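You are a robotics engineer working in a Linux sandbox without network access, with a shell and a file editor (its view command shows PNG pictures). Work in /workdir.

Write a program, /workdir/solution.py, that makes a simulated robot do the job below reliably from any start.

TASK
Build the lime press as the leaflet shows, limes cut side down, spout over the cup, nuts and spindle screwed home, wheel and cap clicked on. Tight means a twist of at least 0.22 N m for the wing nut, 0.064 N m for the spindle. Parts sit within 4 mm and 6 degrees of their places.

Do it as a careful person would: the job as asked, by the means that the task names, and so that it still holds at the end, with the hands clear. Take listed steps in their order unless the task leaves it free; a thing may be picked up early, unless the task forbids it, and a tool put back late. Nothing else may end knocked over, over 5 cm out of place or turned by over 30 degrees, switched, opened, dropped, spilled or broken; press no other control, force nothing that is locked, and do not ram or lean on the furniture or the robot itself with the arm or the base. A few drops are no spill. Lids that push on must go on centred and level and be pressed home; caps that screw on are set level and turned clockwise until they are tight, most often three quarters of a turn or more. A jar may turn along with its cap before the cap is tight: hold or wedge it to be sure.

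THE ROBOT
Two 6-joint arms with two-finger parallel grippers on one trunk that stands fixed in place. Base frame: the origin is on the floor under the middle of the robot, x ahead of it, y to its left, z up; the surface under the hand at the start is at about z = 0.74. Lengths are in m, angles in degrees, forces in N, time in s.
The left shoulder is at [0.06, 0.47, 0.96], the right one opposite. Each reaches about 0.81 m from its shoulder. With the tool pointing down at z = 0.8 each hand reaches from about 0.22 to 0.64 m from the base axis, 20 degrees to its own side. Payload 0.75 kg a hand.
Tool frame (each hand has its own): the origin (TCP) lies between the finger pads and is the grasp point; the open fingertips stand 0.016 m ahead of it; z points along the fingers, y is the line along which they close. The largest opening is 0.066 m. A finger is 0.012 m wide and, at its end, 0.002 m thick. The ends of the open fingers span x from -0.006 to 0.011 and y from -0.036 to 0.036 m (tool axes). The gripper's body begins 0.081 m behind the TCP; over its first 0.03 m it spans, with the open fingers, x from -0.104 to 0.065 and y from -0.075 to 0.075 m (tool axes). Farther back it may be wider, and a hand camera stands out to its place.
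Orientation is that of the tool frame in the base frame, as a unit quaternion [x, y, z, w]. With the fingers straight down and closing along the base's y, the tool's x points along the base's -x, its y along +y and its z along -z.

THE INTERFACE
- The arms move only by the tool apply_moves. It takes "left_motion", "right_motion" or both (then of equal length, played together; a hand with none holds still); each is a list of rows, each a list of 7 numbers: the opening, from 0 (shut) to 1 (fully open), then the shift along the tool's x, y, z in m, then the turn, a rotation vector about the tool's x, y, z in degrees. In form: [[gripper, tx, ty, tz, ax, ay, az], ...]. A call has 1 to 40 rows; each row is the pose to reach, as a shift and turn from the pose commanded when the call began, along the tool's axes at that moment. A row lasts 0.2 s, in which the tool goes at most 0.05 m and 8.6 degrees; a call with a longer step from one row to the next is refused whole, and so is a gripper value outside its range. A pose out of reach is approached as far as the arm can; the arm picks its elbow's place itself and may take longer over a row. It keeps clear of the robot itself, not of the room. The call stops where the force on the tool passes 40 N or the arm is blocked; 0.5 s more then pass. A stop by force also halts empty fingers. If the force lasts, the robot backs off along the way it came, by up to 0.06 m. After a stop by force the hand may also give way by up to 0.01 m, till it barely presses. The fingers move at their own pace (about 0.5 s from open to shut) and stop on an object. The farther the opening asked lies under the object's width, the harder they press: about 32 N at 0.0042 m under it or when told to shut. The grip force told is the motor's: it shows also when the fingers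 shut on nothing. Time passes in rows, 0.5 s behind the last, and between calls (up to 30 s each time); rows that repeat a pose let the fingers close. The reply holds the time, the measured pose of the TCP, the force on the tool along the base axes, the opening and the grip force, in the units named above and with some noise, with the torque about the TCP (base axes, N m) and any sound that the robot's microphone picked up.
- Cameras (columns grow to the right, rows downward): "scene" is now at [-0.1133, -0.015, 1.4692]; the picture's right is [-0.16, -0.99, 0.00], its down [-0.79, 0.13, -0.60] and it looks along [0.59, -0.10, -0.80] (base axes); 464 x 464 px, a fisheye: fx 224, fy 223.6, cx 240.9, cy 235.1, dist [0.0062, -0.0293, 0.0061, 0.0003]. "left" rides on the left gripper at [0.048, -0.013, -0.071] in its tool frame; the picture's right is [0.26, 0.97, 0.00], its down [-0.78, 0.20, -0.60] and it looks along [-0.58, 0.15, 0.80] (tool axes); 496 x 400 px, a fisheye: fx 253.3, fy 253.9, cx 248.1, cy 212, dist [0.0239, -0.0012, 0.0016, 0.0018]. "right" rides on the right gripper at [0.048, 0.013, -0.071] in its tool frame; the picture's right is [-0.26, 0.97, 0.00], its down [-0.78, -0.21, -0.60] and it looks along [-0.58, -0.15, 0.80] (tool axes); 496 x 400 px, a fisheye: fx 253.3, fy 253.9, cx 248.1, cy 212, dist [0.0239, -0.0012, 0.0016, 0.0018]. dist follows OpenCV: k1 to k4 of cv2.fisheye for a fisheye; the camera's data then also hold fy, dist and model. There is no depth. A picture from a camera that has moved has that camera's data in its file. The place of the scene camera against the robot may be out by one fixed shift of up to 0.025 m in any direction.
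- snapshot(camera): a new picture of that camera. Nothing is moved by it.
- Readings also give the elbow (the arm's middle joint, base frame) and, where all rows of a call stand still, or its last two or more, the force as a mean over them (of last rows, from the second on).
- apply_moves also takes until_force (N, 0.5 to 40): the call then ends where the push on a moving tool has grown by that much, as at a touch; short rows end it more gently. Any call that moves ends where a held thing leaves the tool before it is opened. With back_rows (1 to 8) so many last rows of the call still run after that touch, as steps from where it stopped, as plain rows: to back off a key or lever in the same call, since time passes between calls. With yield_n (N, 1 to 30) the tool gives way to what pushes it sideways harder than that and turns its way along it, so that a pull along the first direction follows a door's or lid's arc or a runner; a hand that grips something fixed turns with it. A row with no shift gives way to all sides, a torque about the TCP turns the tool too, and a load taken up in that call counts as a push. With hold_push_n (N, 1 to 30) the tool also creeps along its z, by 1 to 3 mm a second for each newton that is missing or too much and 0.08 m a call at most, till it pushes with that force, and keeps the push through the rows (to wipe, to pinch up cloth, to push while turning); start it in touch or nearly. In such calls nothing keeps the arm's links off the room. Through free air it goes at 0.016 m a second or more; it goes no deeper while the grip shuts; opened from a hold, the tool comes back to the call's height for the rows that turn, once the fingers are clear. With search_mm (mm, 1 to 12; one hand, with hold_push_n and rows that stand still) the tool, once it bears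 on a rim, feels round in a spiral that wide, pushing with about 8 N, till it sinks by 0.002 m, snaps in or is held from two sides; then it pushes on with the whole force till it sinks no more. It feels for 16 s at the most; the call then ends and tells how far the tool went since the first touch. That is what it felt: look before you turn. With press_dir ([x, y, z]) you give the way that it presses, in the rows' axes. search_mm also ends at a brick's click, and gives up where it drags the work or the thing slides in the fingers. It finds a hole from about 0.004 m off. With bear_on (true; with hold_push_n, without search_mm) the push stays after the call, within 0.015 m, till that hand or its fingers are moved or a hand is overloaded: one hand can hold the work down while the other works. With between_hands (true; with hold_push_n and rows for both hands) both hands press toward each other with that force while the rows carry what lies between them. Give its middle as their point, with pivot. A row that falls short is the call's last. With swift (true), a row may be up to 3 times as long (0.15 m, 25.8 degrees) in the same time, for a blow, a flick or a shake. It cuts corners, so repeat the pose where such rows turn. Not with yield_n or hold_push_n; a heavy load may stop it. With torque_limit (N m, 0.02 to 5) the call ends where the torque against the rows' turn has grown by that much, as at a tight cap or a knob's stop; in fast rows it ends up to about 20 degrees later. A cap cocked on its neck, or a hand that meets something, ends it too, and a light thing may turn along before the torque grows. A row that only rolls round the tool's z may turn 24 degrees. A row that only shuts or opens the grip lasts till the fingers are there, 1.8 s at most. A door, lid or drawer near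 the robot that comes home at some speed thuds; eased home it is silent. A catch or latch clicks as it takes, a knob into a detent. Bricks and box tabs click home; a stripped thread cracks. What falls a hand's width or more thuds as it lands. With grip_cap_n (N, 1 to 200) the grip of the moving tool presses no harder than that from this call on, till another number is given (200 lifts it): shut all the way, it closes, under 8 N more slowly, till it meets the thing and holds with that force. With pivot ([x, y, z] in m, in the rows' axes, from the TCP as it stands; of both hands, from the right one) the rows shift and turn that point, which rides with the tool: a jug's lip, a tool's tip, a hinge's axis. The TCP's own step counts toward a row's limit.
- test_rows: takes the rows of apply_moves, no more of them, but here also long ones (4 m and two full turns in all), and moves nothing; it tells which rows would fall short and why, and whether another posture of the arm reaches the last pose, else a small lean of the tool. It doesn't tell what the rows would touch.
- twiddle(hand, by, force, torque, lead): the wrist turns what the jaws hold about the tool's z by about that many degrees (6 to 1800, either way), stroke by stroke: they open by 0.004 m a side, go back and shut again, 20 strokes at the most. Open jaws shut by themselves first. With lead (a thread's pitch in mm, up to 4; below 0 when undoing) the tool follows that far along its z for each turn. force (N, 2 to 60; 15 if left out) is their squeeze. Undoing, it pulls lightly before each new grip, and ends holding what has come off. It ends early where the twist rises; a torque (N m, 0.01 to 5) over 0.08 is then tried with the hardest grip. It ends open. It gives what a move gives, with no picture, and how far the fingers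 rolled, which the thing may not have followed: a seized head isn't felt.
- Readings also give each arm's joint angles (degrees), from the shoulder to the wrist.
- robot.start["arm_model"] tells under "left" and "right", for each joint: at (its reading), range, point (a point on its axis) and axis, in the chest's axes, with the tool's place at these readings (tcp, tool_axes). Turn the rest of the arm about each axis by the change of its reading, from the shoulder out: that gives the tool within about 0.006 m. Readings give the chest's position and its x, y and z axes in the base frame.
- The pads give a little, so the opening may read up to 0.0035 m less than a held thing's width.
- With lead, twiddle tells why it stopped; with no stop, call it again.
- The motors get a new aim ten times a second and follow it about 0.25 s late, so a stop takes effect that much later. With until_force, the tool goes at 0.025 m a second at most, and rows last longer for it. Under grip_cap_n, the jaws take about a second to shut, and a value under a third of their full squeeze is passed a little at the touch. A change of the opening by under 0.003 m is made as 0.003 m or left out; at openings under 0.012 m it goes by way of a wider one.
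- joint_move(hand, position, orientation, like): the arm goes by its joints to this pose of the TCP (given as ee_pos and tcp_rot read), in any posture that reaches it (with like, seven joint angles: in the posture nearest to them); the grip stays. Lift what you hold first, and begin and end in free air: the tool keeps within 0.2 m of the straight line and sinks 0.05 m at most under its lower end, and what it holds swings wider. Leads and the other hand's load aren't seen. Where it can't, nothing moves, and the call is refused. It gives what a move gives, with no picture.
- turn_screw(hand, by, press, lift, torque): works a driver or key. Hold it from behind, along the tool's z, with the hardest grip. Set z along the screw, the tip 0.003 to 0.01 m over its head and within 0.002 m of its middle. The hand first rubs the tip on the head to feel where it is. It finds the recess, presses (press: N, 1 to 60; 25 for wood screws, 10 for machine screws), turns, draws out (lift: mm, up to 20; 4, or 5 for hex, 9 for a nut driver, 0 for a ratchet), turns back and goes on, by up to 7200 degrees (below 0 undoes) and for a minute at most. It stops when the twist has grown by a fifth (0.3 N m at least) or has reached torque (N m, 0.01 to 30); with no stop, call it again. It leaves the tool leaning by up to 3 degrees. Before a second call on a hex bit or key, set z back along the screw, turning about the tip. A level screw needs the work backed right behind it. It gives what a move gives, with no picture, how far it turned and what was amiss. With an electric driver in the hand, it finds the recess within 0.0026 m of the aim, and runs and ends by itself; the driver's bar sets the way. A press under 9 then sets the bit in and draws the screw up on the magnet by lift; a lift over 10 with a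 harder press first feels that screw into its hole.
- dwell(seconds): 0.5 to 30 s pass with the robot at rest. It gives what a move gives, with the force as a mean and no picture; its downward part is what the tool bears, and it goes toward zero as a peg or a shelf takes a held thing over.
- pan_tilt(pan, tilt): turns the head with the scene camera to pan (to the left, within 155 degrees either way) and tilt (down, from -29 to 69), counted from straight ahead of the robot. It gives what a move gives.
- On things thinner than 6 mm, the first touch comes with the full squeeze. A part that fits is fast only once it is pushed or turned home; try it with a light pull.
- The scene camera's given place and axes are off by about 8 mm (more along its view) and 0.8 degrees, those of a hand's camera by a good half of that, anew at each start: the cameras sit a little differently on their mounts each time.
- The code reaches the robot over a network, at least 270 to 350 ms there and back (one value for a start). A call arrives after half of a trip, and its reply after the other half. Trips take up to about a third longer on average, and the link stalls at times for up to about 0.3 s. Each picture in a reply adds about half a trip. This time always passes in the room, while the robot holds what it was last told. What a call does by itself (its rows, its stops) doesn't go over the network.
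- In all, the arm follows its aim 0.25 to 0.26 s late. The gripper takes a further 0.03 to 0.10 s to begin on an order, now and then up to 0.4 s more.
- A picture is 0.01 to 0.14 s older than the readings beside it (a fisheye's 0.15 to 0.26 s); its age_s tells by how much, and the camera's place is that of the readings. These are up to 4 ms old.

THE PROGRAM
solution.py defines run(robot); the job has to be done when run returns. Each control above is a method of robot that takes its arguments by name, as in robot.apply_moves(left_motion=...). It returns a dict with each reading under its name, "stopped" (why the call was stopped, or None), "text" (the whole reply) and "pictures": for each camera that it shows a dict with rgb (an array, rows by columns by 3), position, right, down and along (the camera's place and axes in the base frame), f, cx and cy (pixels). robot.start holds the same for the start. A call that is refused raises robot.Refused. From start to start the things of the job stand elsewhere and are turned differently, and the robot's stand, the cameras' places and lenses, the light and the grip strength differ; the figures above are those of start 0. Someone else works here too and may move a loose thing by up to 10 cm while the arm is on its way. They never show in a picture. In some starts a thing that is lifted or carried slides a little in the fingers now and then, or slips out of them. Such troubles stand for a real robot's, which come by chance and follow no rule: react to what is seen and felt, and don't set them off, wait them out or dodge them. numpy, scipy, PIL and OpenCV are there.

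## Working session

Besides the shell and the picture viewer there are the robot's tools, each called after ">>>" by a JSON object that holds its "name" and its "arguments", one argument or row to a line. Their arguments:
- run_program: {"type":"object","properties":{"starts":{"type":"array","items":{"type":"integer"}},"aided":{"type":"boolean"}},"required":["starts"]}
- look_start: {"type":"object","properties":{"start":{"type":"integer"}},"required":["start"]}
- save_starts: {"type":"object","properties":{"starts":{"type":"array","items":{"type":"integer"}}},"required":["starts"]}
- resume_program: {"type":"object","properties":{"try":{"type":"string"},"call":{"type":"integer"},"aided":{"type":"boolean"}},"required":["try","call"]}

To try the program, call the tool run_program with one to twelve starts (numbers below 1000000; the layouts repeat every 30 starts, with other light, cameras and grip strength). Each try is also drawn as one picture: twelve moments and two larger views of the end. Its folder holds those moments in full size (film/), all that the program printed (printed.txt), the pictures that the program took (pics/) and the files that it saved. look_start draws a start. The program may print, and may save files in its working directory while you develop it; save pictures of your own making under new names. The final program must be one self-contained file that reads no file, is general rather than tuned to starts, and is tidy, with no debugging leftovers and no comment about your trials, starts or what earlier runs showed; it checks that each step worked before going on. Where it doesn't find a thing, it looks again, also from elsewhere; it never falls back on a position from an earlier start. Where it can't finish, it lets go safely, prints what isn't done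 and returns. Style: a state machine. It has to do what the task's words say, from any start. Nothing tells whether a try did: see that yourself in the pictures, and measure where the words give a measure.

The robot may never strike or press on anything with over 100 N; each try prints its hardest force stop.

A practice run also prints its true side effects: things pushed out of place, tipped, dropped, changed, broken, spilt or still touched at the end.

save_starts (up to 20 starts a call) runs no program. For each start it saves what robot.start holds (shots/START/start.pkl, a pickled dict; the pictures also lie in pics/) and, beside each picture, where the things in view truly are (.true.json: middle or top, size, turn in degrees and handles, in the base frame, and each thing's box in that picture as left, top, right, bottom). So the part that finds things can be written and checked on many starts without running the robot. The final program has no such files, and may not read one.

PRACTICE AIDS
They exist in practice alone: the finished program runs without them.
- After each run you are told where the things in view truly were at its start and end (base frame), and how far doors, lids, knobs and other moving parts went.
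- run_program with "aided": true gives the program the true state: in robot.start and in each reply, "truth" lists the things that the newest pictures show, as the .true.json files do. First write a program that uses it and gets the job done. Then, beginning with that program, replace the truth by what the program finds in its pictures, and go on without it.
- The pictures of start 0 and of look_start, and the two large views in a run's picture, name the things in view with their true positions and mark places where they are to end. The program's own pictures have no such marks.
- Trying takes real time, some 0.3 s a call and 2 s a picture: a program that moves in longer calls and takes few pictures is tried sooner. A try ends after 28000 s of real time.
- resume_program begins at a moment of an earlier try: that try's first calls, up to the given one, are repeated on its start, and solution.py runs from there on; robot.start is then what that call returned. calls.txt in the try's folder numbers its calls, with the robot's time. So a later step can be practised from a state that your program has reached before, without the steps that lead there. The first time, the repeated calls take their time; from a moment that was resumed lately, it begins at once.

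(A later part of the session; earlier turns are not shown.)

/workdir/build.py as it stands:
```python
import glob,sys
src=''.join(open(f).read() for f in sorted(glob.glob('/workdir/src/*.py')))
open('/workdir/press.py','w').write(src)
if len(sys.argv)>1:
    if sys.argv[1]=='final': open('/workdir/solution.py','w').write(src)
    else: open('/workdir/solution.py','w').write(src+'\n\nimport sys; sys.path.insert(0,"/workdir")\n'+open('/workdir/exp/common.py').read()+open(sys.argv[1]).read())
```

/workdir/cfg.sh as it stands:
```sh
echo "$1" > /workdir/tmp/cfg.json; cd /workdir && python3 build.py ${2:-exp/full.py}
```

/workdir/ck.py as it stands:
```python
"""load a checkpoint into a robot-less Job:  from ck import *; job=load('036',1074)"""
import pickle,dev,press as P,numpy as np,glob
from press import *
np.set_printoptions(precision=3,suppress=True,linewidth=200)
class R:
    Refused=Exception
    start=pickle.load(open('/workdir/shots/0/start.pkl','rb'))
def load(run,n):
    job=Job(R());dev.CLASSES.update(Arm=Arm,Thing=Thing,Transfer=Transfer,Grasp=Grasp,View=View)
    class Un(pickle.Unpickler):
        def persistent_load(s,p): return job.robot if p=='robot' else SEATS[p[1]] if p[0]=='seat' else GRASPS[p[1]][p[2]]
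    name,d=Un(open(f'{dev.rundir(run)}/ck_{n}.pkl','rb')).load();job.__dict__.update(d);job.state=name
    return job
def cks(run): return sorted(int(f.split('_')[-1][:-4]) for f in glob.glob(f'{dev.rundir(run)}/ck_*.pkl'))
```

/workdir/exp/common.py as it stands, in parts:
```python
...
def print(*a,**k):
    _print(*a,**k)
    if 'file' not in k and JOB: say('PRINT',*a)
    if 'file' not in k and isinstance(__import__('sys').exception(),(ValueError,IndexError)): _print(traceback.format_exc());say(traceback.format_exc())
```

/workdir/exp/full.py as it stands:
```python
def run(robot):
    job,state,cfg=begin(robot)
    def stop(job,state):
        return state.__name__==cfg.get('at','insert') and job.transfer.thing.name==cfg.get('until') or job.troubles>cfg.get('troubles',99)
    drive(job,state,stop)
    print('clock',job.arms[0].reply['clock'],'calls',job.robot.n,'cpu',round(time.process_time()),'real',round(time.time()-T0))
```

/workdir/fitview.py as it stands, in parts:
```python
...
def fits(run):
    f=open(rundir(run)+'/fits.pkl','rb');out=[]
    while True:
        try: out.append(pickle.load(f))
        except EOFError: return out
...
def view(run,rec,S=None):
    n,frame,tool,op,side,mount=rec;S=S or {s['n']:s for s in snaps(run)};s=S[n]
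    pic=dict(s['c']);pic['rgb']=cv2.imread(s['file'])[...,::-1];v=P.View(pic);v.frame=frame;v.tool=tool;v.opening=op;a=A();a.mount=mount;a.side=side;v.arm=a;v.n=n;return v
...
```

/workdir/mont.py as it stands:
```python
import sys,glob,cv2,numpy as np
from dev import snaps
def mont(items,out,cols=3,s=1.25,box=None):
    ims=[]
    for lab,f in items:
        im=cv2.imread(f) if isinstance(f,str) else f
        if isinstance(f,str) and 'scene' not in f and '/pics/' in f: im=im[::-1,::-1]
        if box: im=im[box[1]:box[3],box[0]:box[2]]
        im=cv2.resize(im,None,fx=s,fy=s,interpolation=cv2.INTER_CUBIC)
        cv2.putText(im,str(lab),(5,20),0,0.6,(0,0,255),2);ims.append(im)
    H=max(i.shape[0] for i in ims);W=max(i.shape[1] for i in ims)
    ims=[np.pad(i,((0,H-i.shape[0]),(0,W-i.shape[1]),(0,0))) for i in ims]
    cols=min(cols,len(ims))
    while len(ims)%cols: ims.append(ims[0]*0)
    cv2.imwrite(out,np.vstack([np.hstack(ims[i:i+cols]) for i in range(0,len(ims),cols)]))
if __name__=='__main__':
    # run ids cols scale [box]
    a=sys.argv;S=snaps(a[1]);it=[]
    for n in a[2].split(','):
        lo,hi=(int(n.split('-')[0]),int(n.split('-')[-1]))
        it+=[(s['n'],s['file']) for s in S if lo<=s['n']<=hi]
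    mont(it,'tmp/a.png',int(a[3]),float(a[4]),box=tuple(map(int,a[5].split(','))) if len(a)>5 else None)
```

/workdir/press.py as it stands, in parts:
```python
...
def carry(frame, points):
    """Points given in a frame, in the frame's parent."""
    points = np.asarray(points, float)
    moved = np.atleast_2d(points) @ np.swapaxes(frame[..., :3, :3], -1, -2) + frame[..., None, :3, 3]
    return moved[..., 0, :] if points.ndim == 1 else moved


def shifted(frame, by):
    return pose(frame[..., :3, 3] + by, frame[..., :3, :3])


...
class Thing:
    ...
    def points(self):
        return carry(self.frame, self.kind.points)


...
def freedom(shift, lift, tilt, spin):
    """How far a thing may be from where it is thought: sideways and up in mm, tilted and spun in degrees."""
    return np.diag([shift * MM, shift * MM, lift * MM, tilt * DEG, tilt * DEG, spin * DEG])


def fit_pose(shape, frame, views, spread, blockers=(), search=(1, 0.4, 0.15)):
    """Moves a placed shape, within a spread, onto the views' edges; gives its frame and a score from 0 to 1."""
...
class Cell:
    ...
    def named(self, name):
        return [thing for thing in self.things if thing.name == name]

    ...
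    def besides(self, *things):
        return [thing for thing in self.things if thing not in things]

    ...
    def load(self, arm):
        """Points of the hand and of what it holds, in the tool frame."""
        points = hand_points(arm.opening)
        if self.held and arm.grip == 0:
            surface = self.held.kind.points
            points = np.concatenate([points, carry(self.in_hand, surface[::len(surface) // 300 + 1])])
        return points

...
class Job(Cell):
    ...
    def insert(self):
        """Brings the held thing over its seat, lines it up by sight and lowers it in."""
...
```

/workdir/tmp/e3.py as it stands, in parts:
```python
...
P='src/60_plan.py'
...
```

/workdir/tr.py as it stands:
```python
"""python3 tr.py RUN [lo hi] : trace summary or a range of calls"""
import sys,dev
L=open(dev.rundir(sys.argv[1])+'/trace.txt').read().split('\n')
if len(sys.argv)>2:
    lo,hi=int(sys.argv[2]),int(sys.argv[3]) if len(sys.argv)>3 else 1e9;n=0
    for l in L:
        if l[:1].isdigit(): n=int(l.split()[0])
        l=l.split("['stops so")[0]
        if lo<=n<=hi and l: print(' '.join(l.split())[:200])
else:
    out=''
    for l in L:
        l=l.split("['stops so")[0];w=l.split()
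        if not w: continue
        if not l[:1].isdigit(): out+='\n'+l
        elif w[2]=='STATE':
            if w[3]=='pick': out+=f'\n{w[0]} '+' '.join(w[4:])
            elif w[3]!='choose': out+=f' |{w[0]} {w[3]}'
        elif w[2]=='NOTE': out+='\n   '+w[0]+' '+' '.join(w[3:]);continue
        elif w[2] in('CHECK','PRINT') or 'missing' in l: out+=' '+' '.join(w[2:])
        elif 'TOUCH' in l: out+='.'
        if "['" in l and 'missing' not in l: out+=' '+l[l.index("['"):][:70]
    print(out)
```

View /workdir/tmp/a.png

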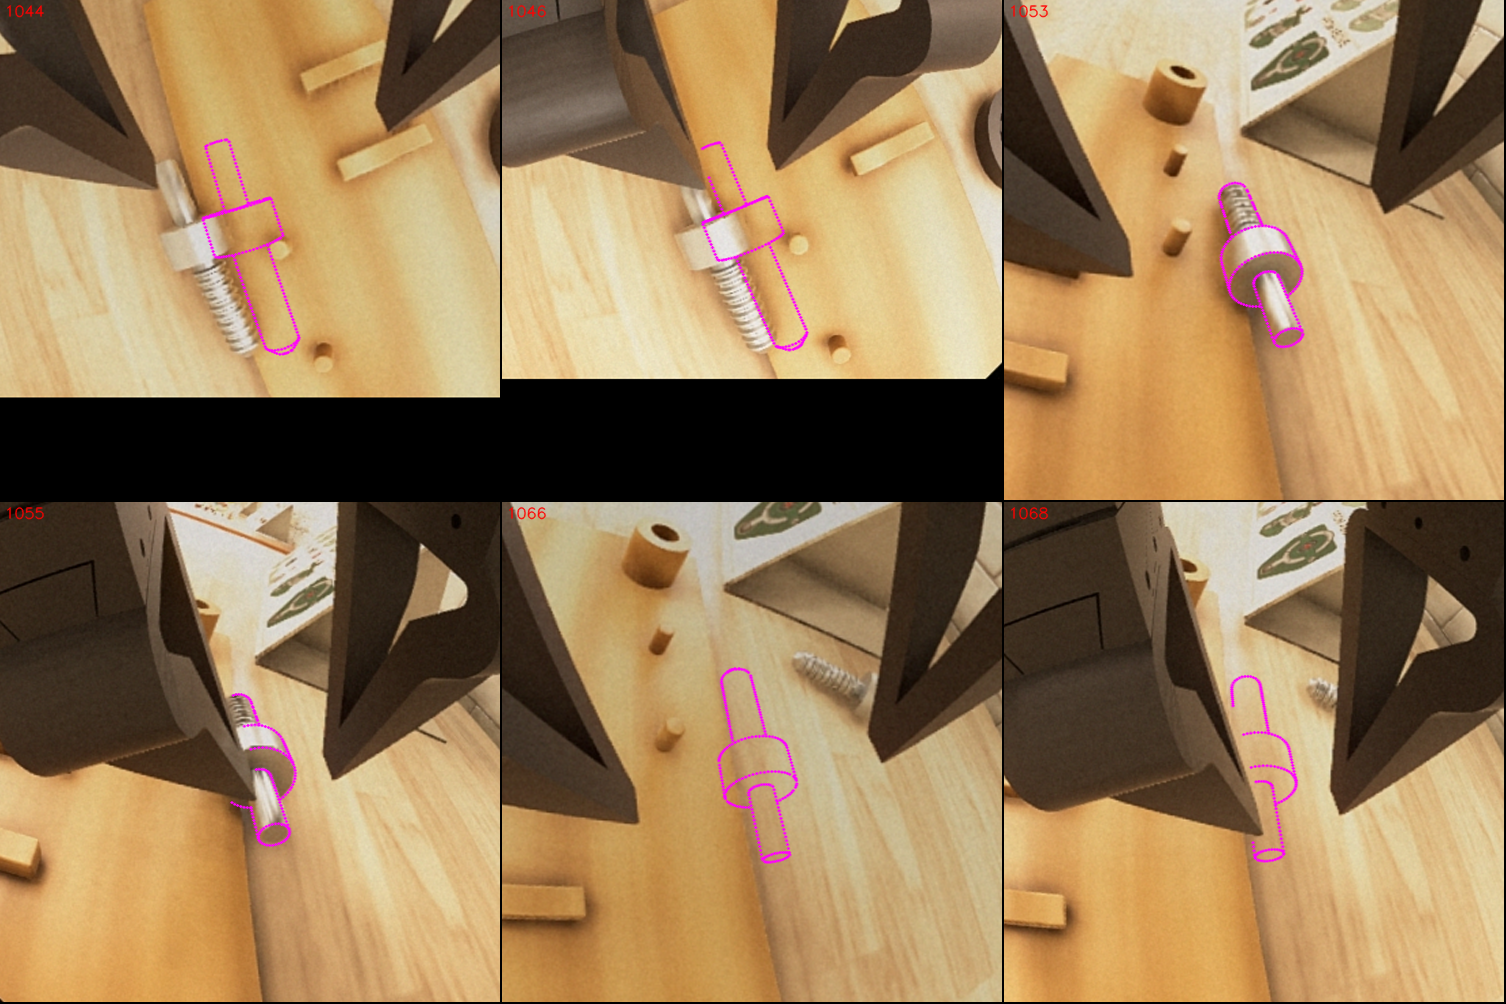

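```bash
cd /workdir; python3 tr.py 038 | cut -c1-170; cat shots/8/pics/000_scene.true.json | python3 -c "
import json,sys
d=json.load(sys.stdin)
for t in (d if isinstance(d,list) else d.get('things',d)):
    print(t)
" | cut -c1-200 | grep -i -E "spindle|rack|nut"
```

```text
 |0 survey |38 locate [('board', 0.32), ('pan', 0.3)] missing ['nut'] |46 search |73 locate [('board', 0.32), ('pan', 0.3), ('nut', 0.3)] missing []
73 left plate stage w23 lean0. |84 put_down.
91 left strainer stage w55 lean0. |100 put_down.
107 left nut stage w39 lean50. |117 put_down. |124 drag
141 left cup seat w50 lean0. |150 insert. |160 check CHECK cup [ 1.2 -0. -0. ] [-0.6 -0.8 0. ] True
164 left strainer seat w55 lean0. |173 insert.. |184 check CHECK strainer [ 0.2 -0.1 -0.1] [ 0.1 0.1 -0. ] True
192 left pan seat w3 lean10. |202 insert.. |214 check CHECK pan [0.2 0.1 0.5] [-0.2 0.1 0.5] True
218 left ring seat w4 lean10. |227 insert.. |239 check CHECK ring [-0.8 -1.2 1.7] [-0.2 0.2 -0. ] True
243 left sieve seat w11 lean0. |252 insert.. |264 check CHECK sieve [-0.1 0.5 -0.3] [ 0. 0. -0.] True |268 check CHECK pan [0.4 0.1 0.5] [-0.1 -0. 0.6] True
272 right lime stage w44 lean0. |282 put_down.
289 left lime seat w44 lean25. |301 insert.. |313 check CHECK lime [-1.6 1.3 -0.5] [0.1 0.1 0. ] True
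317 right lime stage w44 lean0. |327 put_down.
334 left lime seat w44 lean25. |345 insert.. |356 check CHECK lime [-2.8 -1.4 0.8] [0. 0. 0.] True
360 right lime stage w44 lean0. |371 put_down.
378 left lime seat w44 lean25. |388 insert.. |399 check CHECK lime [1.5 1.9 0.6] [ 0.2 0. -0. ] True
403 left plate seat w23 lean0. |412 insert.. |425 check CHECK plate [-0.1 0.6 0.9] [ 0.1 -0.1 0. ] True |429 check CHECK pan [ 0.2 0.2 -0.2] [-0.1 0. 0.7] True |433 centr
438 right sleeve stage w18 lean10. |447 put_down.
454 left sleeve seat w18 lean10. |464 insert.. |476 check CHECK sleeve [-1.8 0.5 -0. ] [0.3 0.3 0. ] True
480 right sleeve stage w18 lean40. |490 put_down.
497 left sleeve seat w18 lean0. |507 insert.. |520 check CHECK sleeve [-0.3 0.1 0.1] [ 0.2 0.2 -0. ] True
524 right crossbar stage w30 lean10. |534 put_down.
541 left crossbar seat w30 lean10. |551 insert.. |562 check CHECK crossbar [-0.5 0.6 2.8] [ 7.2 -0.2 0.1] False
566 left crossbar seat w30 lean0. |575 insert.. |588 check CHECK crossbar [-0.5 -0.3 -0. ] [-0.4 -0.1 -0.1] True
592 right washer stage w21 lean10. |603 put_down.
610 left washer seat w21 lean10. |620 insert... |639 check CHECK washer [ 0.9 -0.5 0.8] [ 0.6 0.2 -0. ] True
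643 right washer stage w21 lean10. |653 put_down.
660 left washer seat w21 lean10. |670 insert.. |685 check CHECK washer [ 0.2 -0.1 -0. ] [0.2 0.2 0. ] True
689 left nut seat w17 lean0. |698 insert... |709 screw |759 check CHECK nut [-0.4 -0.4 0.3] [ -0.3 -0.1 -14.2] True
764 left nut stage w39 lean90. PRINT pick: the nut isn't gripped |773 recover
775 left nut stage w39 lean70 PRINT pick: the nut isn't where it should be |779 recover |780 search |785 locate [('board', 0.32), ('pan', 0.32), ('nut', 0.32)] missing []
785 left nut stage w39 lean50 PRINT pick: the nut isn't where it should be |790 recover |791 search |795 locate [('board', 0.32), ('pan', 0.32)] missing ['nut'] |795 sear
872 right nut stage w11 lean90. |881 put_down. PRINT put_down: the nut isn't where it should be |888 recover |889 search |893 locate [('board', 0.32), ('pan', 0.32)] miss
893 right nut stage w11 lean90. |902 put_down.
909 left nut stage w39 lean50. |919 put_down.
927 left nut seat w17 lean0. |936 insert... |947 screw |997 check CHECK nut [-0.1 -0.4 0. ] [ -0.2 0.1 -59.1] True |1002 centre |1006 nudge. |1018 centre |1022 nudge. |10
1041 right spindle stage w9 lean70 PRINT pick: the spindle isn't where it should be |1046 recover |1047 search |1051 locate [('board', 0.32), ('pan', 0.32)] missing []
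1051 right spindle stage w9 lean70. PRINT pick: the spindle isn't gripped |1062 recover
1064 right spindle stage w9 lean90 PRINT pick: the spindle isn't where it should be |1068 recover |1069 search |1073 locate [('board', 0.32), ('pan', 0.32), ('spindle', 0
{'name': 'wing nut', 'centre': [0.371, 0.158, 0.748], 'size': [0.04, 0.017, 0.023], 'yaw': 114.0, 'tilt': 90, 'foot_top_z': [0.74, 0.757]}
```

```bash
cd /workdir; python3 tr.py 038 0 73 | grep -v "^[0-9]* [0-9]*s/[0-9]* [lr] " | cut -c1-260; python3 - <<'E'
import json,glob
for f in glob.glob('shots/8/pics/*.true.json'):
    d=json.load(open(f))
    for t in (d if isinstance(d,list) else d.get('things',d)):
        if any(k in t['name'] for k in ('spindle','rack','nut','cap','wheel')): print(f[-20:],{k:v for k,v in t.items() if k!='box'})
E
```

```text
0 0s/0 STATE survey
38 76s/55 STATE locate
46 129s/121 [('board', 0.32), ('pan', 0.3)] missing ['nut']
46 129s/121 STATE choose
46 129s/121 STATE search
73 219s/177 STATE locate
73 219s/185 [('board', 0.32), ('pan', 0.3), ('nut', 0.3)] missing []
73 219s/185 STATE choose
73 219s/192 STATE pick left plate stage w23 lean0
/000_scene.true.json {'name': 'wing nut', 'centre': [0.371, 0.158, 0.748], 'size': [0.04, 0.017, 0.023], 'yaw': 114.0, 'tilt': 90, 'foot_top_z': [0.74, 0.757]}
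/000_right.true.json {'name': 'wing nut', 'centre': [0.371, 0.158, 0.748], 'size': [0.04, 0.017, 0.023], 'yaw': 114.0, 'tilt': 90, 'foot_top_z': [0.74, 0.757]}
s/000_left.true.json {'name': 'wing nut', 'centre': [0.371, 0.158, 0.748], 'size': [0.04, 0.017, 0.023], 'yaw': 114.0, 'tilt': 90, 'foot_top_z': [0.74, 0.757]}
```

```bash
cd /workdir; python3 build.py >/dev/null; python3 - <<'E'
import sys; sys.path.insert(0,'/workdir')
from ck import *
import numpy as np
for n in (73,764,872,1041,1051):
    j=load('038',n)
    print(n)
    for t in j.things:
        if t.name in ('spindle','nut','rack','cap','wheel','leaflet'): print('  ',t.name,np.round(t.frame[:3,3]*1000),np.round(t.frame[:3,2],2),round(t.score,2))
E
bash cfg.sh '{"troubles":12}' >/dev/null
```

```text
73
   leaflet [731. 128. 741.] [ 0. -0.  1.] 0.46
   rack [ 622. -203.  740.] [0. 0. 1.] 0.46
   wheel [ 522. -195.  740.] [-0. -0.  1.] 0.64
   cap [647. -52. 740.] [ 0. -0.  1.] 0.52
   spindle [ 668. -162.  757.] [-0.12 -0.99  0.09] 0.35
   nut [359. 153. 749.] [ 0.92  0.39 -0.  ] 0.36
   nut [310.  57. 748.] [-1.    0.01 -0.  ] 0.3
764
   leaflet [731. 128. 741.] [ 0. -0.  1.] 0.46
   rack [ 622. -203.  740.] [0. 0. 1.] 0.46
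   wheel [ 522. -195.  740.] [-0. -0.  1.] 0.64
   cap [647. -52. 740.] [ 0. -0.  1.] 0.52
   spindle [ 668. -162.  757.] [-0.12 -0.99  0.09] 0.35
   nut [476. 275. 920.] [ 0. -0.  1.] 0.34
   nut [310.  57. 748.] [-1.    0.01  0.  ] 0.3
872
   leaflet [731. 128. 741.] [ 0. -0.  1.] 0.46
   rack [ 622. -203.  740.] [0. 0. 1.] 0.46
   wheel [ 522. -195.  740.] [-0. -0.  1.] 0.64
   cap [647. -52. 740.] [ 0. -0.  1.] 0.52
   spindle [ 668. -162.  757.] [-0.12 -0.99  0.09] 0.35
   nut [476. 275. 920.] [ 0. -0.  1.] 0.34
   nut [ 332. -235.  748.] [0.78 0.63 0.01] 0.36
1041
   leaflet [731. 128. 741.] [ 0. -0.  1.] 0.46
   rack [ 622. -203.  740.] [0. 0. 1.] 0.46
   wheel [ 522. -195.  740.] [-0. -0.  1.] 0.64
   cap [647. -52. 740.] [ 0. -0.  1.] 0.52
   spindle [ 668. -162.  757.] [-0.12 -0.99  0.09] 0.35
   nut [476. 275. 920.] [ 0. -0.  1.] 0.34
   nut [398. 104. 921.] [-0.  0.  1.] 0.47
1051
   leaflet [731. 128. 741.] [ 0. -0.  1.] 0.46
   rack [ 622. -203.  740.] [0. 0. 1.] 0.46
   wheel [ 522. -195.  740.] [-0. -0.  1.] 0.64
   cap [647. -52. 740.] [ 0. -0.  1.] 0.52
   nut [476. 275. 920.] [ 0. -0.  1.] 0.34
   nut [398. 104. 921.] [-0.  0.  1.] 0.47
   spindle [ 676. -163.  755.] [ 0.06 -0.99  0.09] 0.35
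```

```bash
cd /workdir; cat src/55_grasps.py; grep -n -A12 '"spindle"' src/16_parts.py | head -40; grep -n -B1 -A8 '"rack"' src/16_parts.py | head -40
```

```text
# ---------------------------------------------------------------- grasps and seats

PAD_MIDDLE, FINGER_END = 3.2, 16
SLIGHT = (0, -10, 10, -20, 20, -30, 30, -40, 40, 50)
SIDEWAYS = tuple(sign * lean for lean in (50, 70, 90, 110, 130, 140) for sign in (-1, 1))
ALL_ROUND = (0, -15, 15, -30, 30, -40, 40, -60, 60, *SIDEWAYS)


@dataclass(eq=False)
class Grasp:
    """The tool's pose in a part's frame, the width between the pads, the cost of using the grasp at all and the
    cost of seating the part with it."""
    tool: np.ndarray
    width: float
    cost: float
    seating: float

    def holds(self, arm, within):
        """Whether an arm's shut fingers stand about as far apart as they should."""
        return abs(arm.opening + 1.5 * MM - self.width) < within and arm.opening > 0.5 * MM


def pinches(at, width, depth, leans, seating=30, yaws=(0,), cost=0.0, roll=0, pad=PAD_MIDDLE):
    """Grasps about a point of a part (mm), the fingertips a depth beyond it; the part can be seated with those
    that lean no more than the given angle."""
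    return [Grasp(pose(axes=turn(Z, yaw * DEG))
                  @ pose(np.array(at) * MM, turn(Y, roll * DEG) @ turn(Z, np.sign(roll) * np.pi / 2)
                         @ pointing_down(0, lean * DEG))
                  @ pose(np.array([-pad, 0, depth - FINGER_END]) * MM),
                  width * MM, cost, (lean / 25) ** 2 if abs(lean) <= seating else np.inf)
            for lean in leans for yaw in yaws]


def wall_pinches(radius, height, width, depth, yaws):
    return [grasp for side in (1, -1) for grasp in pinches(
        (0, side * radius, height), width, depth, SLIGHT, yaws=[yaw - side * 90 for yaw in yaws])]


def end_pinches(height, depth, leans, over_axis=0.0):
    """Grasps of a lying part by its two end faces."""
    flip = pose((PAD_MIDDLE * MM, 0, 0), turn(Z, np.pi)) @ pose((-PAD_MIDDLE * MM, 0, 0))
    grasps = pinches((over_axis, 0, height / 2), height, depth, leans, -1, cost=1 + over_axis / 2, roll=90)
    return grasps + [Grasp(grasp.tool @ flip, grasp.width, grasp.cost, np.inf) for grasp in grasps]


def skew_pinches(at, width, depth, skew):
    """Grasps of a lying part that are turned to either side of square."""
    frames = [pose(np.array(at) * [1, side, 1] * MM, turn(X, side * skew * DEG)) for side in (1, -1)]
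    square = pinches((0, 0, 0), width, depth, (40, 55, 125, 140, -40, -55, -125, -140))
    return [Grasp(frame @ grasp.tool, width * MM, 3, np.inf) for frame in frames for grasp in square]


GRASPS = {
    "cup": pinches((0, 0, 32), 50.5, 6, ALL_ROUND),
    "strainer": pinches((0, 0, 18), 55, 5.5, SLIGHT),
    "pan": wall_pinches(74.5, 22, 2.7, 8, range(40, 321, 20)),
    "ring": wall_pinches(57.5, 41, 3.5, 10, [0]),
    "sieve": pinches((0, 0, 16), 11, 8, SLIGHT),
    "lime": pinches((0, 0, 7), 44, 3, (0, -12, 12, -25, 25, -38, 38, 50)),
    "plate": pinches((0, 0, 27), 23, 9, SLIGHT),
    "sleeve": (pinches((0, 0, 39), 17.8, 8, SLIGHT, 10) + pinches((0, 0, 36), 17.8, 4, ALL_ROUND[5:], -1)
               + pinches((0, 0, 14), 17.8, 4, SIDEWAYS, -1) + end_pinches(50, 6, (0, -20, 20, -40, 40, -50, 50))),
    "crossbar": pinches((0, 0, 9), 30, 6, SLIGHT, 10, [90]),
    "washer": pinches((0, 0, 1.5), 21.2, 1.5, SLIGHT[:7], 10),
    "nut": (pinches((0, 0, 6.5), 16.9, 4.5, SLIGHT[:7], 0, [90], pad=1) + pinches((0, 0, 16), 39, 4, ALL_ROUND, -1)
            + skew_pinches((0, 0.85, 12.5), 38, 5.5, 20) + end_pinches(11.3, 5, (0, -20, 20))
            + end_pinches(11.3, 3, (-35, 35, -50, 50), 5.5)),
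    "spindle": (pinches((0, 0, 55), 28, 4, [0], pad=1) + pinches((0, 0, 53.5), 28, 10, ALL_ROUND[3:], 50)
                + pinches((0, 0, 76), 9.2, 5, SIDEWAYS, -1, cost=1.5)
                + pinches((0, 0, 30), 13.8, 5, SIDEWAYS, -1, cost=1)
                + pinches((0, 0, 12), 13.8, 4, SIDEWAYS, -1, cost=2)),
    "wheel": pinches((0, 0, 8), 55.8, 5, SLIGHT, 10),
    "cap": pinches((0, 0, 9), 18, 5, ALL_ROUND, 10) + pinches((0, 0, 17.5), 18, 7, (-50, 50, 58), 0, (0, 5, 10), 2),
}


def is_free(grasp, kind):
    """Whether nothing of a part but the place that is gripped comes against the fingers."""
    x, y, z = carry(inverse(grasp.tool), kind.points).T / MM
    back = FINGER_END - z
    beside = (back > 0) & (x > -1.3 - 0.38 * back) & (x < 9 + 0.27 * back) & (np.abs(y) < grasp.width / MM / 2 + 25)
    return (np.abs(y) - 0.1 * back)[beside].max() < grasp.width / MM / 2 + 1.2


GRASPS = {name: [grasp for grasp in grasps if is_free(grasp, KINDS[name])] for name, grasps in GRASPS.items()}
GRASPS["spout"] = pinches((92, 0, 19), 27.4, 5, SLIGHT, yaws=(0, 180))
GRASPS["rim"] = wall_pinches(57.5, 46, 3.5, 4, [0])
NUDGES = {"ring": "rim", "plate": "plate"}
SQUEEZES = {"lime": 20}


def symmetries(name):
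    """The turns of a part's frame that leave the part as it is."""
    count = {"base": 1, "pan": 1, "spout": 1, "crossbar": 2, "nut": 2}.get(name, 24)
    return pose(axes=turn(Z, np.arange(count) * 2 * np.pi / count))


@dataclass(eq=False)
class Seat:
    """Where a part belongs (mm, in the base's frame), how far above that it begins to go in, its play there, how
    far above its place it is let go, and the part that it goes into, if that isn't the base."""
    name: str
    place: tuple
    entry: float
    play: float
    release: float = 0
    guide: str = None

    def on(self, base):
        return base.frame @ pose(np.array(self.place) * MM)

    def offset(self, thing, base):
        """Where a thing is, in mm from its place."""
        return (inverse(self.on(base)) @ thing.frame)[:3, 3] / MM


@dataclass
class Thread:
    """The pitch of a threaded part, the twist that it is tightened to, the turn of a stroke, the most strokes that it
    can take, and how wide the fingers open to go back."""
    pitch: float
    tight: float
    sweep: float
    strokes: int
    opening: float


THREADS = {"nut": Thread(1.25 * MM, 0.22, 180 * DEG, 22, 50 * MM),
           "spindle": Thread(4 * MM, 0.11, 280 * DEG, 12, 42 * MM)}
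PUSH_FITS = {"wheel": 30, "cap": 19}
POSTS = (-POST_SPAN, POST_SPAN)
SEATS = [Seat("cup", (CUP_AHEAD, 0, 15), 4, 1.5), Seat("strainer", (CUP_AHEAD, 0, 44), 11, 2, guide="cup"),
         Seat("pan", (0, 0, 66), 6, 1.2), Seat("ring", (0, 0, 76), 7, 1.6, guide="pan"),
         Seat("sieve", (0, 0, 76), 50, 1.8, guide="ring"),
         *[Seat("lime", turn(Z, yaw * DEG) @ (30, 0, 80), 8, 2, 2, "ring") for yaw in (0, 120, 240)],
         Seat("plate", (0, 0, 105.6), 20.4, 1.8, guide="ring"),
         *[Seat("sleeve", (0, y, 112), 83, 0.8) for y in POSTS], Seat("crossbar", (0, 0, 162), 33, 0.9),
         *[Seat("washer", (0, y, 178), 17, 0.8, 2) for y in POSTS],
         *[Seat("nut", (0, y, 181), 14, 0.8, 10) for y in POSTS],
         Seat("spindle", (0, 0, 148.3), 33.7, 1.2, 28, "crossbar"),
         Seat("wheel", (0, 0, 209.8), 26.5, 0.8, guide="crossbar"), Seat("cap", (0, 0, 227.3), 9.3, 0.8, guide="wheel")]
62:    "spindle": Kind("steel", 16, 0, lathe([(0, 0), (3.6, 0), (6.9, 3.7), (6.9, 46), (13.8, 46), (13.8, 61.4),
63-                                           (4.8, 61.4), (4.8, 88), (0, 88)]), rests=[85], spacing=1.5),
64-    "nut": Kind("steel", 16, 180, tube(4.3, 8.45, 0, 11.3), slab(WING, -1.7, 1.7, FLAT),
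65-                slab(WING, -1.7, 1.7, turn(Z, np.pi) @ FLAT), rests=[90], spacing=1),
66-}
67-COUNTS = {"lime": 3, "sleeve": 2, "washer": 2, "nut": 2}
68-FIXTURES = ("leaflet", "rack", "board")
69-
70-
71-@dataclass(eq=False)
72-class Thing:
73-    name: str
74-    frame: np.ndarray
41-                    spacing=5),
42:    "rack": Kind("wood", 8, 360, block((-55, 55), (-140, 140), (0, 8)), tube(7.5, 15.5, 8, 40, (24, 110, 0)),
43-                 *[lathe([(0, 8), (3.2, 8), (3.2, 22), (0, 22)], (25, y, 0)) for y in (0, 50)],
44-                 *[block((-46, -6), (y - 4, y + 4), (8, 16)) for y in (-18, -60)], spacing=3),
45-    "board": Kind("white", 8, 180, block((-38, 38), (-95, 95), (0, 8)), spacing=3),
46-    "pan": Kind("steel", 28, 0, lathe([(0, 0), (40, 0), (40, 7), (75.8, 7), (75.8, 9.8), (0, 9.8)]),
47-                open_tube(73.1, 75.8, 9.8, 28, 9.1), *SPOUT, *STUDS, spacing=3),
48-    "ring": Kind("steel", 50, 0, tube(55.8, 59.2, 0, 50), spacing=3),
49-    "plate": Kind("green", 4, 0, lathe([(0, 0), (53.6, 0), (53.6, 5.5), (15.7, 5.8), (11.8, 12), (11.3, 39), (0, 39)])),
50-    "sieve": Kind("brass", 4, 0, lathe([(0, 0), (53.8, 0), (53.8, 3.5), (5.5, 3.5), (5.5, 24), (0, 24)])),
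--
67-COUNTS = {"lime": 3, "sleeve": 2, "washer": 2, "nut": 2}
68:FIXTURES = ("leaflet", "rack", "board")
69-
70-
71-@dataclass(eq=False)
72-class Thing:
73-    name: str
74-    frame: np.ndarray
75-    score: float = 0.0
76-    seat: object = None
```

```bash
cd /workdir; cat src/70_cell.py
```

```text
# ---------------------------------------------------------------- the work cell: moving and looking

SIGHT = unit(np.array([-0.3, 0, 0.95]))
SEEN = 0.2


def refit(thing, views, others, *spreads, upright=False):
    """Fits a thing anew to close views and gives the score. Of several spreads, a wider one has to fit clearly
    better; the first may take a thing to stand upright. A round thing keeps its turn about its axis."""
    near = [other for other in others if other is not thing
            and length(other.middle - thing.middle) < 0.08 + thing.kind.radius + other.kind.radius]
    starts = [thing.frame] * len(spreads)
    if thing.name == "lime":
        spreads = [spread * [1, 1, 1, 0.02, 0.02, 0.02] for spread in spreads]
    if upright and angle_between(thing.frame[:3, 2], Z) < 20 * DEG:
        starts[0] = pose(thing.middle, swung(thing.frame[:3, :3], Z)) @ pose(-thing.kind.middle)
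    fits = [fit_pose(thing.kind, start, views, spread, near) for start, spread in zip(starts, spreads)]
    frame, score = fits[np.argmax([score - 0.025 * index for index, (_, score) in enumerate(fits)])]
    if len(symmetries(thing.name)) > 2:
        frame[:3, :3] = swung(thing.frame[:3, :3], frame[:3, 2])
    thing.frame = frame
    return score


def settle(thing, others):
    """Levels a thing that seems a little tilted, and raises it if it seems sunk into what it lies on."""
    ups = (np.array(thing.kind.rests)[:, 2] @ symmetries(thing.name)[:, :3, :3]).reshape(-1, 3) @ thing.frame[:3, :3].T
    up = ups[ups[:, 2].argmax()]
    if angle_between(up, Z) < 15 * DEG:
        thing.frame = pose(thing.middle, swing(up, Z) @ thing.frame[:3, :3]) @ pose(-thing.kind.middle)
    thing.frame = shifted(thing.frame, np.clip(support_under(thing, others) - thing.points[:, 2].min(), 0, 0.008) * Z)


class Cell:
    """The arms and what is known of the things on the table."""

    def __init__(self, robot):
        self.robot = robot
        self.arms = [Arm(robot, "left"), Arm(robot, "right")]
        self.things, self.area = [], WORK_AREA.copy()
        self.held, self.in_hand, self.gripped = None, None, None

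    def named(self, name):
        return [thing for thing in self.things if thing.name == name]

    @property
    def base(self):
        return self.named("base")[0]

    def besides(self, *things):
        return [thing for thing in self.things if thing not in things]

    def terrain(self, *without):
        return Terrain(self.besides(self.held, *without), self.arms)

    def move(self, arm, path, **options):
        """Follows postures through free air; a stop or an emptied hand is trouble."""
        width = arm.opening
        stopped = arm.follow(path, **options)
        if self.held and arm.grip == 0:
            self.held.frame = arm.tool @ self.in_hand
            if arm.opening < max(width - 6 * MM, 0.8 * MM):
                dropped, self.held = self.held, None
                dropped.kind.reckon_with_falls()
                raise Lost(dropped, "has slipped out of the fingers")
        if stopped:
            raise Failed(f"the {arm.side} arm was stopped: {stopped}")

    def go(self, arm, tool, step=0.015, rest=2, level_first=False):
        self.move(arm, arm.line(arm.tool, tool, step, level_first), rest=rest)
        miss = (arm.tool - tool)[:3, 3]
        if arm.force[2] > 1.6 * BEARING and miss[2] > 2 * MM or rest and length(miss) > 13 * MM:
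            raise Failed(f"the {arm.side} hand has met something")

    def ease(self, arm, tool, heights, within, step=0.002):
        """Comes down through heights (mm) over a pose in small steps, each of which corrects the one before."""
        for height in heights:
            self.go(arm, shifted(tool, height * MM * Z), step, rest=1)
        for _ in range(4):
            if length((arm.tool - tool)[:2, 3]) < within or arm.force[2] > BEARING:
                break
            self.go(arm, shifted(tool, heights[-1] * MM * Z), step, rest=1)

    def touch(self, arm, tool, step=0.002, rest=2):
        """Moves toward a pose that something may be in the way of."""
        self.move(arm, arm.line(arm.intended, tool, step), rest=rest, free=False)

    def bear_down(self, arm, most, force=BEARING, step=2.5 * MM):
        """Lowers the hand in steps until it presses with a force, has sunk so far, or something has snapped on."""
        top = arm.tool
        for depth in np.arange(step, most + force / STIFFNESS, step):
            if arm.force[2] > force or arm.snapped or (top - arm.tool)[2, 3] > most:
                break
            self.touch(arm, shifted(top, -depth * Z), step / 2, rest=1)

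    def lift(self, arm, least, step=0.01, rest=0):
        """Draws the hand up until it and its load are above whatever lies under them."""
        gap = self.terrain().gaps(carry(arm.tool, self.load(arm)), 1).min()
        low, rise = arm.tool[2, 3], np.clip(0.008 - gap, least, 0.11)
        heights = np.linspace(low, low + rise, int(rise / step) + 2)[1:]
        self.move(arm, [raised(arm, arm.q, height) for height in heights], rest=rest)

    def load(self, arm):
        """Points of the hand and of what it holds, in the tool frame."""
        points = hand_points(arm.opening)
        if self.held and arm.grip == 0:
            surface = self.held.kind.points
            points = np.concatenate([points, carry(self.in_hand, surface[::len(surface) // 300 + 1])])
        return points

    @staticmethod
    def regain_aim(arm):
        """Makes the aim of an arm that was stopped known again, a little higher up."""
        if arm.adrift:
            arm.jump(raised(arm, arm.q, arm.tool[2, 3] + 0.008))

    def travel(self, arm, tool, alone=True):
        """Takes an arm to a tool pose over everything in the way, the other arm being parked first."""
        if alone:
            self.park(self.arms[arm is self.arms[0]])
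        self.regain_aim(arm)
        self.move(arm, route(arm, arm.q, arm.solve(tool), self.terrain(), self.load(arm)), rest=3)

    def park(self, arm):
        if length(arm.tool[:3, 3] - parking(arm)[:3, 3]) > 0.03:
            self.travel(arm, parking(arm), alone=False)

    def beside(self, arm, tool, rise, aloft=0):
        """A pose above a tool pose and to one side, for a second angle of view, with a free way across; where the
        arm can, it is higher by so much again."""
        sides = np.array([(0, 0.03, 0), (0, -0.03, 0), (0.025, 0, 0), (-0.025, 0, 0), (0, 0, 0)]) @ tool[:3, :3].T
        terrain, points, options = self.terrain(), np.concatenate([self.load(arm), hand_points(0)]), []
        for side, extra in itertools.product(sides * [1, 1, 0], (0, 0.02, 0.045, 0.08)):
            tools = shifted(tool, np.outer((1, 0.5, 0), side) + (rise + extra) * Z)
            q, cost = posture_cost(arm, tools, 0)
            if np.isfinite(cost).all():
                cramped = 40 / (terrain.room(arm, q, points).min() + 1.001)
                options.append((cost[0] + cramped + 100 * abs(extra - aloft) + 130 * (0.03 - length(side)), tools[0]))
        return min(options, key=lambda option: option[0], default=(0, tool))[1]

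    def look_at(self, point, distance, count=2, avoid=()):
        """Pictures of a point, from directions that differ from each other and from those to avoid."""
        axes = pointing_down(np.arange(0, 360, 20)[:, None] * DEG, np.array([-20, -5, 10, 25, 40]) * DEG)
        axes, terrain, options = axes.reshape(-1, 3, 3), self.terrain(), []
        hand = hand_points(FULL_OPENING) + 8 * MM * Z
        for arm, farther in itertools.product(self.arms, (0, 0.05, 0.1)):
            tools = pose(point - axes @ (SIGHT * (distance + farther) + arm.mount[:3, 3]), axes)
            q, cost = posture_cost(arm, tools, 0)
            able = np.flatnonzero(np.isfinite(cost))
            for index in able[terrain.room(arm, q[able], hand) == MARGINS[-1]]:
                line = point + np.linspace(0.015, distance + farther, 60)[:, None] * -(axes[index] @ SIGHT)
                options.append((cost[index] + 30 * farther + 4 * (terrain.gaps(line).min() < 0), arm, tools[index]))
        views, rays = [], list(avoid)
        while options and len(views) < count:
            _, arm, tool = min(options, key=lambda option: option[0] + sum(
                8 * max(1 - angle_between(option[2][:3, :3] @ SIGHT, ray) / (40 * DEG), 0) for ray in rays))
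            options = [option for option in options if option[1] is arm]
            arm.grip = 1.0
            self.travel(arm, tool)
            views.append(arm.look())
            rays.append(tool[:3, :3] @ SIGHT)
        return views

    def inspect(self, thing):
        """Finds from near by how a thing lies that is about at its known place, and gives the fit's score."""
        views = self.look_at(thing.middle, 0.13 + thing.kind.radius)
        if views:
            thing.score = judge(thing, views, self.things)
        if views and thing.score < SURE and thing.kind.small:
            thing.score = explore(thing, views, self.things)
        return thing.score

    def sight_spout(self, pan):
        """Finds from some way off how the pan lies and where its spout points."""
        views = self.look_at(carry(pan.frame, np.array([0.085, 0, 0.026])), 0.2)
        if refit(pan, views, self.things, freedom(4, 1.5, 0.5, 3), freedom(8, 6, 5, 3), upright=True) > SEEN:
            aim_spout(pan, views)
        if refit(pan, views, self.things, freedom(1.5, 1, 0.5, 3)) < SEEN:
            raise Lost(pan)
        return views

    def track_press(self, views, spread):
        """Fits the base anew and takes what is built on it along; a held part may hide too much of it for that."""
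        base, built = self.base, [thing for thing in self.things if thing.seat]
        before = base.frame
        if refit(base, views, self.besides(self.held), spread) < SEEN:
            base.frame = before
            if not self.held and not built:
                raise Lost(base)
        for thing in built:
            thing.frame = base.frame @ inverse(before) @ thing.frame

    def look_past_held(self, arm):
        """A picture, by which it is fitted how the held thing lies in the hand."""
        thing, view = self.held, arm.look()
        thing.frame = view.tool @ self.gripped
        axes, lever = view.tool[:3, :3], thing.middle - carry(view.tool, np.array([PAD_MIDDLE, 0, 10]) * MM)
        about_pads = np.block([[axes, np.cross(axes.T, lever).T], [0 * axes, axes]]) * np.repeat([MM, DEG], 3)
        spreads = about_pads * (2.5, 1.2, 1.5, 2, 3, 2.5), about_pads * (7, 2, 7, 6, 20, 8)
        thing.score = refit(thing, [view], [], *spreads)
        if thing.score > SEEN:
            self.in_hand = inverse(view.tool) @ thing.frame
            slide = self.in_hand @ inverse(self.gripped)
            if length(slide[:3, 3]) > 3.5 * MM or length(rotation_vector(slide[:3, :3])) > 5 * DEG:
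                self.gripped = self.in_hand
        thing.frame = view.tool @ self.in_hand
        view.load = [Thing(thing.name, thing.frame)]
        return view


def parking(arm):
    return pose((0.3, 0.4 * arm.sign, 1.03), pointing_down())


def move_both(arms, paths):
    """Takes both arms along tool poses together."""
    rows = {}
    for arm, tools in zip(arms, paths):
        aims = arm.aims_for(arm.solve(np.array([*tools, tools[-1], tools[-1]])))
        rows[f"{arm.side}_motion"] = arm.rows(arm.tool_at(arm.aim), arm.tool_at(np.array(aims)))
        arm.aim = aims[-1]
    reply = arms[0].robot.apply_moves(**rows)
    for arm in arms:
        arm.take_reading(reply)
        if reply["stopped"]:
            arm.lose_aim()
    return reply["stopped"]
```

```bash
cd /workdir; cat fitview.py | head -60; python3 - <<'E'
import sys; sys.path.insert(0,'/workdir')
from ck import *
import numpy as np
print(cks('038'))
j=load('038',1062)
for t in j.things:
    if t.name in ('spindle','rack'): print('  ',t.name,np.round(t.frame[:3,3]*1000,1),np.round(t.frame[:3,:3],2).tolist(),round(t.score,2), t.points[:,2].min())
j=load('038',1051)
print(len(j.views))
E
```

```text
"""python3 fitview.py RUN n1,n2,.. [name] [width_m] : pictures with fitted overlay (fit whose last view is n)"""
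import sys,pickle,cv2,numpy as np,off,press as P
from dev import rundir,snaps
def fits(run):
    f=open(rundir(run)+'/fits.pkl','rb');out=[]
    while True:
        try: out.append(pickle.load(f))
        except EOFError: return out
class A: pass
def view(run,rec,S=None):
    n,frame,tool,op,side,mount=rec;S=S or {s['n']:s for s in snaps(run)};s=S[n]
    pic=dict(s['c']);pic['rgb']=cv2.imread(s['file'])[...,::-1];v=P.View(pic);v.frame=frame;v.tool=tool;v.opening=op;a=A();a.mount=mount;a.side=side;v.arm=a;v.n=n;return v
if __name__=='__main__':
    import os;os.system('rm -f /workdir/tmp/a.png')
    run=sys.argv[1];F=fits(run);ims=[];name=sys.argv[3] if len(sys.argv)>3 else None;w=float(sys.argv[4]) if len(sys.argv)>4 else None
    plain=len(sys.argv)>5
    for n in map(int,sys.argv[2].split(',')):
        n=min({v[0] for f in F for v in f['views']},key=lambda k:abs(k-n))
        fs=[f for f in F if n in [v[0] for v in f['views']]];fs=[f for f in fs if f['views'][-1][0]==n] or fs
        last={}
        for f in fs: last[f['name'],f['held']]=f
        v=view(run,next(r for r in fs[0]['views'] if r[0]==n));items=[(P.KINDS[f['name']],f['frame']) for f in last.values()]
        c=[P.carry(f['frame'],P.KINDS[f['name']].middle) for f in last.values() if f['name']==name]
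        ims.append(off.overlay(v,items,c[0] if c else None,w,size=500))
        if plain: ims.append(off.overlay(v,[],c[0] if c else None,w,size=500))
    off.tile(ims,3 if not plain else 4)
[38, 46, 73, 84, 91, 100, 107, 117, 124, 141, 150, 160, 164, 173, 184, 188, 192, 202, 214, 218, 227, 239, 243, 252, 264, 268, 272, 282, 289, 301, 313, 317, 327, 334, 345, 356, 360, 371, 378, 388, 399, 403, 412, 425, 429, 433, 438, 447, 454, 464, 476, 480, 490, 497, 507, 520, 524, 534, 541, 551, 562, 566, 575, 588, 592, 603, 610, 620, 639, 643, 653, 660, 670, 685, 689, 698, 709, 759, 764, 773, 775, 779, 780, 785, 790, 791, 795, 803, 807, 835, 839, 867, 872, 881, 888, 889, 893, 902, 909, 919, 927, 936, 947, 997, 1002, 1006, 1018, 1022, 1037, 1041, 1046, 1047, 1051, 1062, 1064, 1068, 1069, 1073, 1074, 1078, 1079, 1083, 1084, 1088, 1089, 1093, 1094, 1098]
   rack [ 621.6 -202.7  739.6] [[1.0, 0.01, 0.0], [-0.01, 1.0, 0.0], [-0.0, -0.0, 1.0]] 0.46 0.7392123283325305
   spindle [ 678.6 -160.8  751.7] [[0.01, 1.0, 0.03], [-0.15, 0.03, -0.99], [-0.99, 0.0, 0.15]] 0.35 0.7450959721169191
0
```

```bash
cd /workdir; python3 mont.py 038 1044,1049,1051,1053,1055,1066 3 1.0
```

```text
(no output)
```

View /workdir/tmp/a.png

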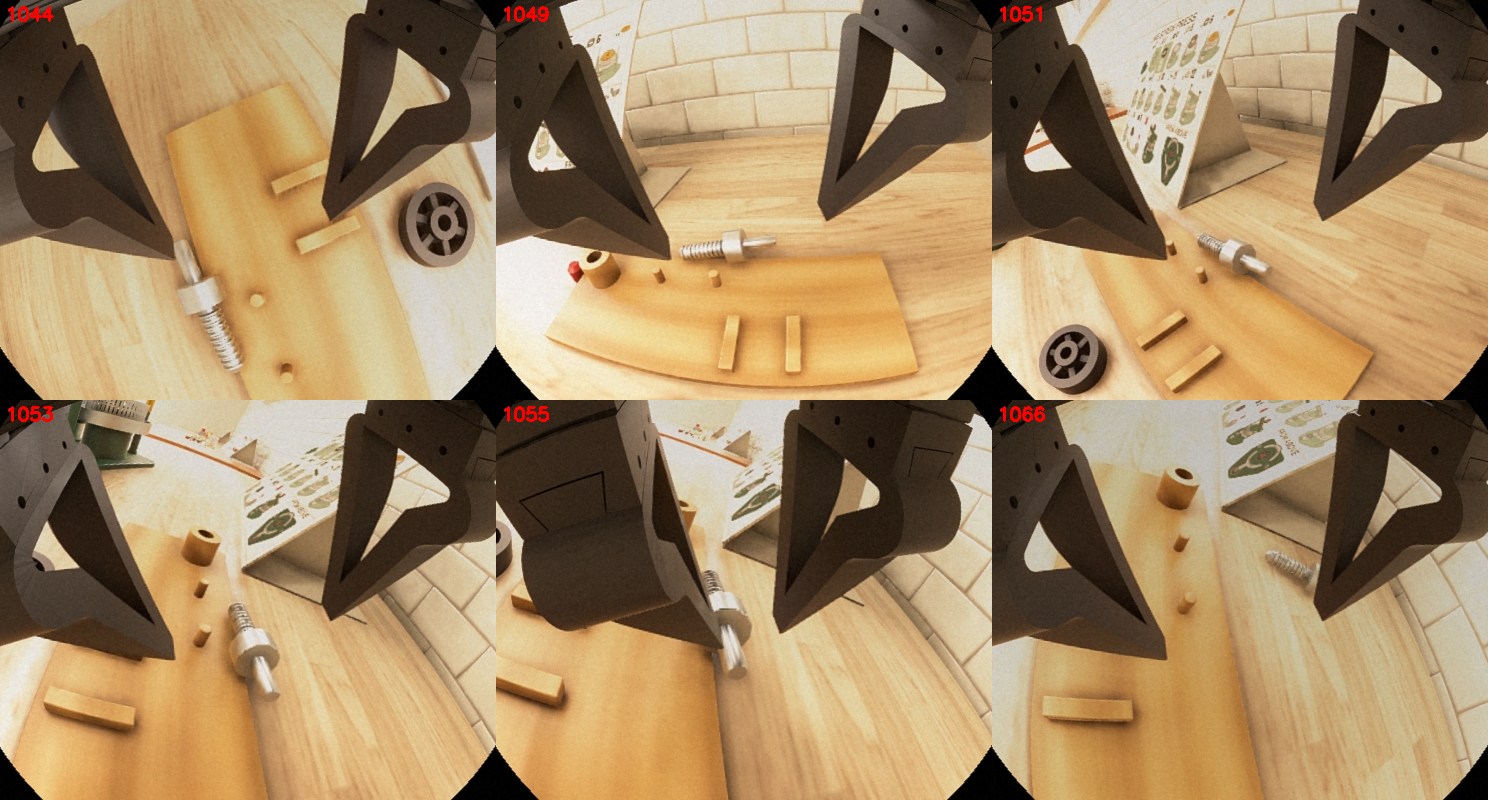

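```bash
cd /workdir; cat > /tmp/t1.py <<'E'
import sys; sys.path.insert(0,'/workdir')
from ck import *
import numpy as np, press as P, fitview as fv
F=fv.fits('038')
recs={}
for f in F:
    for r in f['views']: recs[r[0]]=r
print([k for k in recs if 1040<k<1070])
j=load('038',1062)
sp=j.named('spindle')[0]; others=j.besides(sp)
V={n:fv.view('038',recs[n]) for n in recs if 1040<n<1060}
for n,v in V.items():
    d=sp.middle-v.frame[:3,3]; print(n,np.round(v.frame[:3,3]*1000),np.round(d/np.linalg.norm(d),2))
for ids in ([1044,1046],[1049,1051],[1053,1055],list(V)):
    vs=[V[n] for n in ids if n in V]
    if not vs: continue
    for sh in ((0,0,0),(8,0,-6),(12,0,-6),(8,0,0)):
        fr,sc=P.fit_pose(sp.kind,P.shifted(sp.frame,np.array(sh)*P.MM),vs,P.freedom(6,6,6,6),[t for t in others if t.name=='rack'])
        print(ids,sh,round(sc,2),'collar',np.round(P.carry(fr,np.array([0,0,.054]))*1000,1),'pin',np.round(P.carry(fr,np.array([0,0,.076]))*1000,1),np.round(fr[:3,2],2))
E
python3 /tmp/t1.py
```

```text
[1041, 1044, 1046, 1053, 1055, 1066, 1068]
1041 [309. 234. 943.] [ 0.61 -0.73 -0.31]
1044 [ 622. -212.  906.] [ 0.37  0.05 -0.93]
1046 [ 648. -215.  886.] [ 0.24  0.08 -0.97]
1053 [ 610. -311.  861.] [ 0.43  0.65 -0.63]
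1055 [ 639. -306.  841.] [ 0.3   0.74 -0.6 ]
[1044, 1046] (0, 0, 0) 0.31 collar [ 682.2 -215.2  756.1] pin [ 682.6 -237.1  758. ] [ 0.02 -1.    0.09]
[1044, 1046] (8, 0, -6) 0.29 collar [ 682.7 -215.1  755.1] pin [ 683.1 -237.   756.8] [ 0.02 -1.    0.08]
[1044, 1046] (12, 0, -6) 0.23 collar [ 685.5 -214.6  754. ] pin [ 686.8 -236.5  755.5] [ 0.06 -1.    0.07]
[1044, 1046] (8, 0, 0) 0.3 collar [ 682.7 -215.1  756.2] pin [ 682.8 -237.   757.9] [ 0.01 -1.    0.08]
[1053, 1055] (0, 0, 0) 0.35 collar [ 679.7 -214.5  760.2] pin [ 680.2 -236.2  763.7] [ 0.02 -0.99  0.16]
[1053, 1055] (8, 0, -6) 0.33 collar [ 681.5 -212.3  758. ] pin [ 682.4 -234.   761.2] [ 0.04 -0.99  0.15]
[1053, 1055] (12, 0, -6) 0.16 collar [ 687.5 -218.5  752. ] pin [ 689.3 -240.4  754.1] [ 0.08 -0.99  0.09]
[1053, 1055] (8, 0, 0) 0.34 collar [ 680.4 -213.6  759.4] pin [ 681.1 -235.3  762.8] [ 0.03 -0.99  0.15]
[1041, 1044, 1046, 1053, 1055] (0, 0, 0) 0.31 collar [ 679.3 -216.1  761.3] pin [ 680.  -237.8  764.9] [ 0.03 -0.99  0.16]
[1041, 1044, 1046, 1053, 1055] (8, 0, -6) 0.21 collar [ 686.5 -215.4  752.5] pin [ 687.4 -237.2  755.4] [ 0.04 -0.99  0.13]
[1041, 1044, 1046, 1053, 1055] (12, 0, -6) 0.21 collar [ 686.5 -215.4  752.4] pin [ 687.5 -237.1  755.3] [ 0.05 -0.99  0.13]
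[1041, 1044, 1046, 1053, 1055] (8, 0, 0) 0.26 collar [ 680.  -214.1  759.9] pin [ 680.5 -235.8  763.3] [ 0.02 -0.99  0.16]
```

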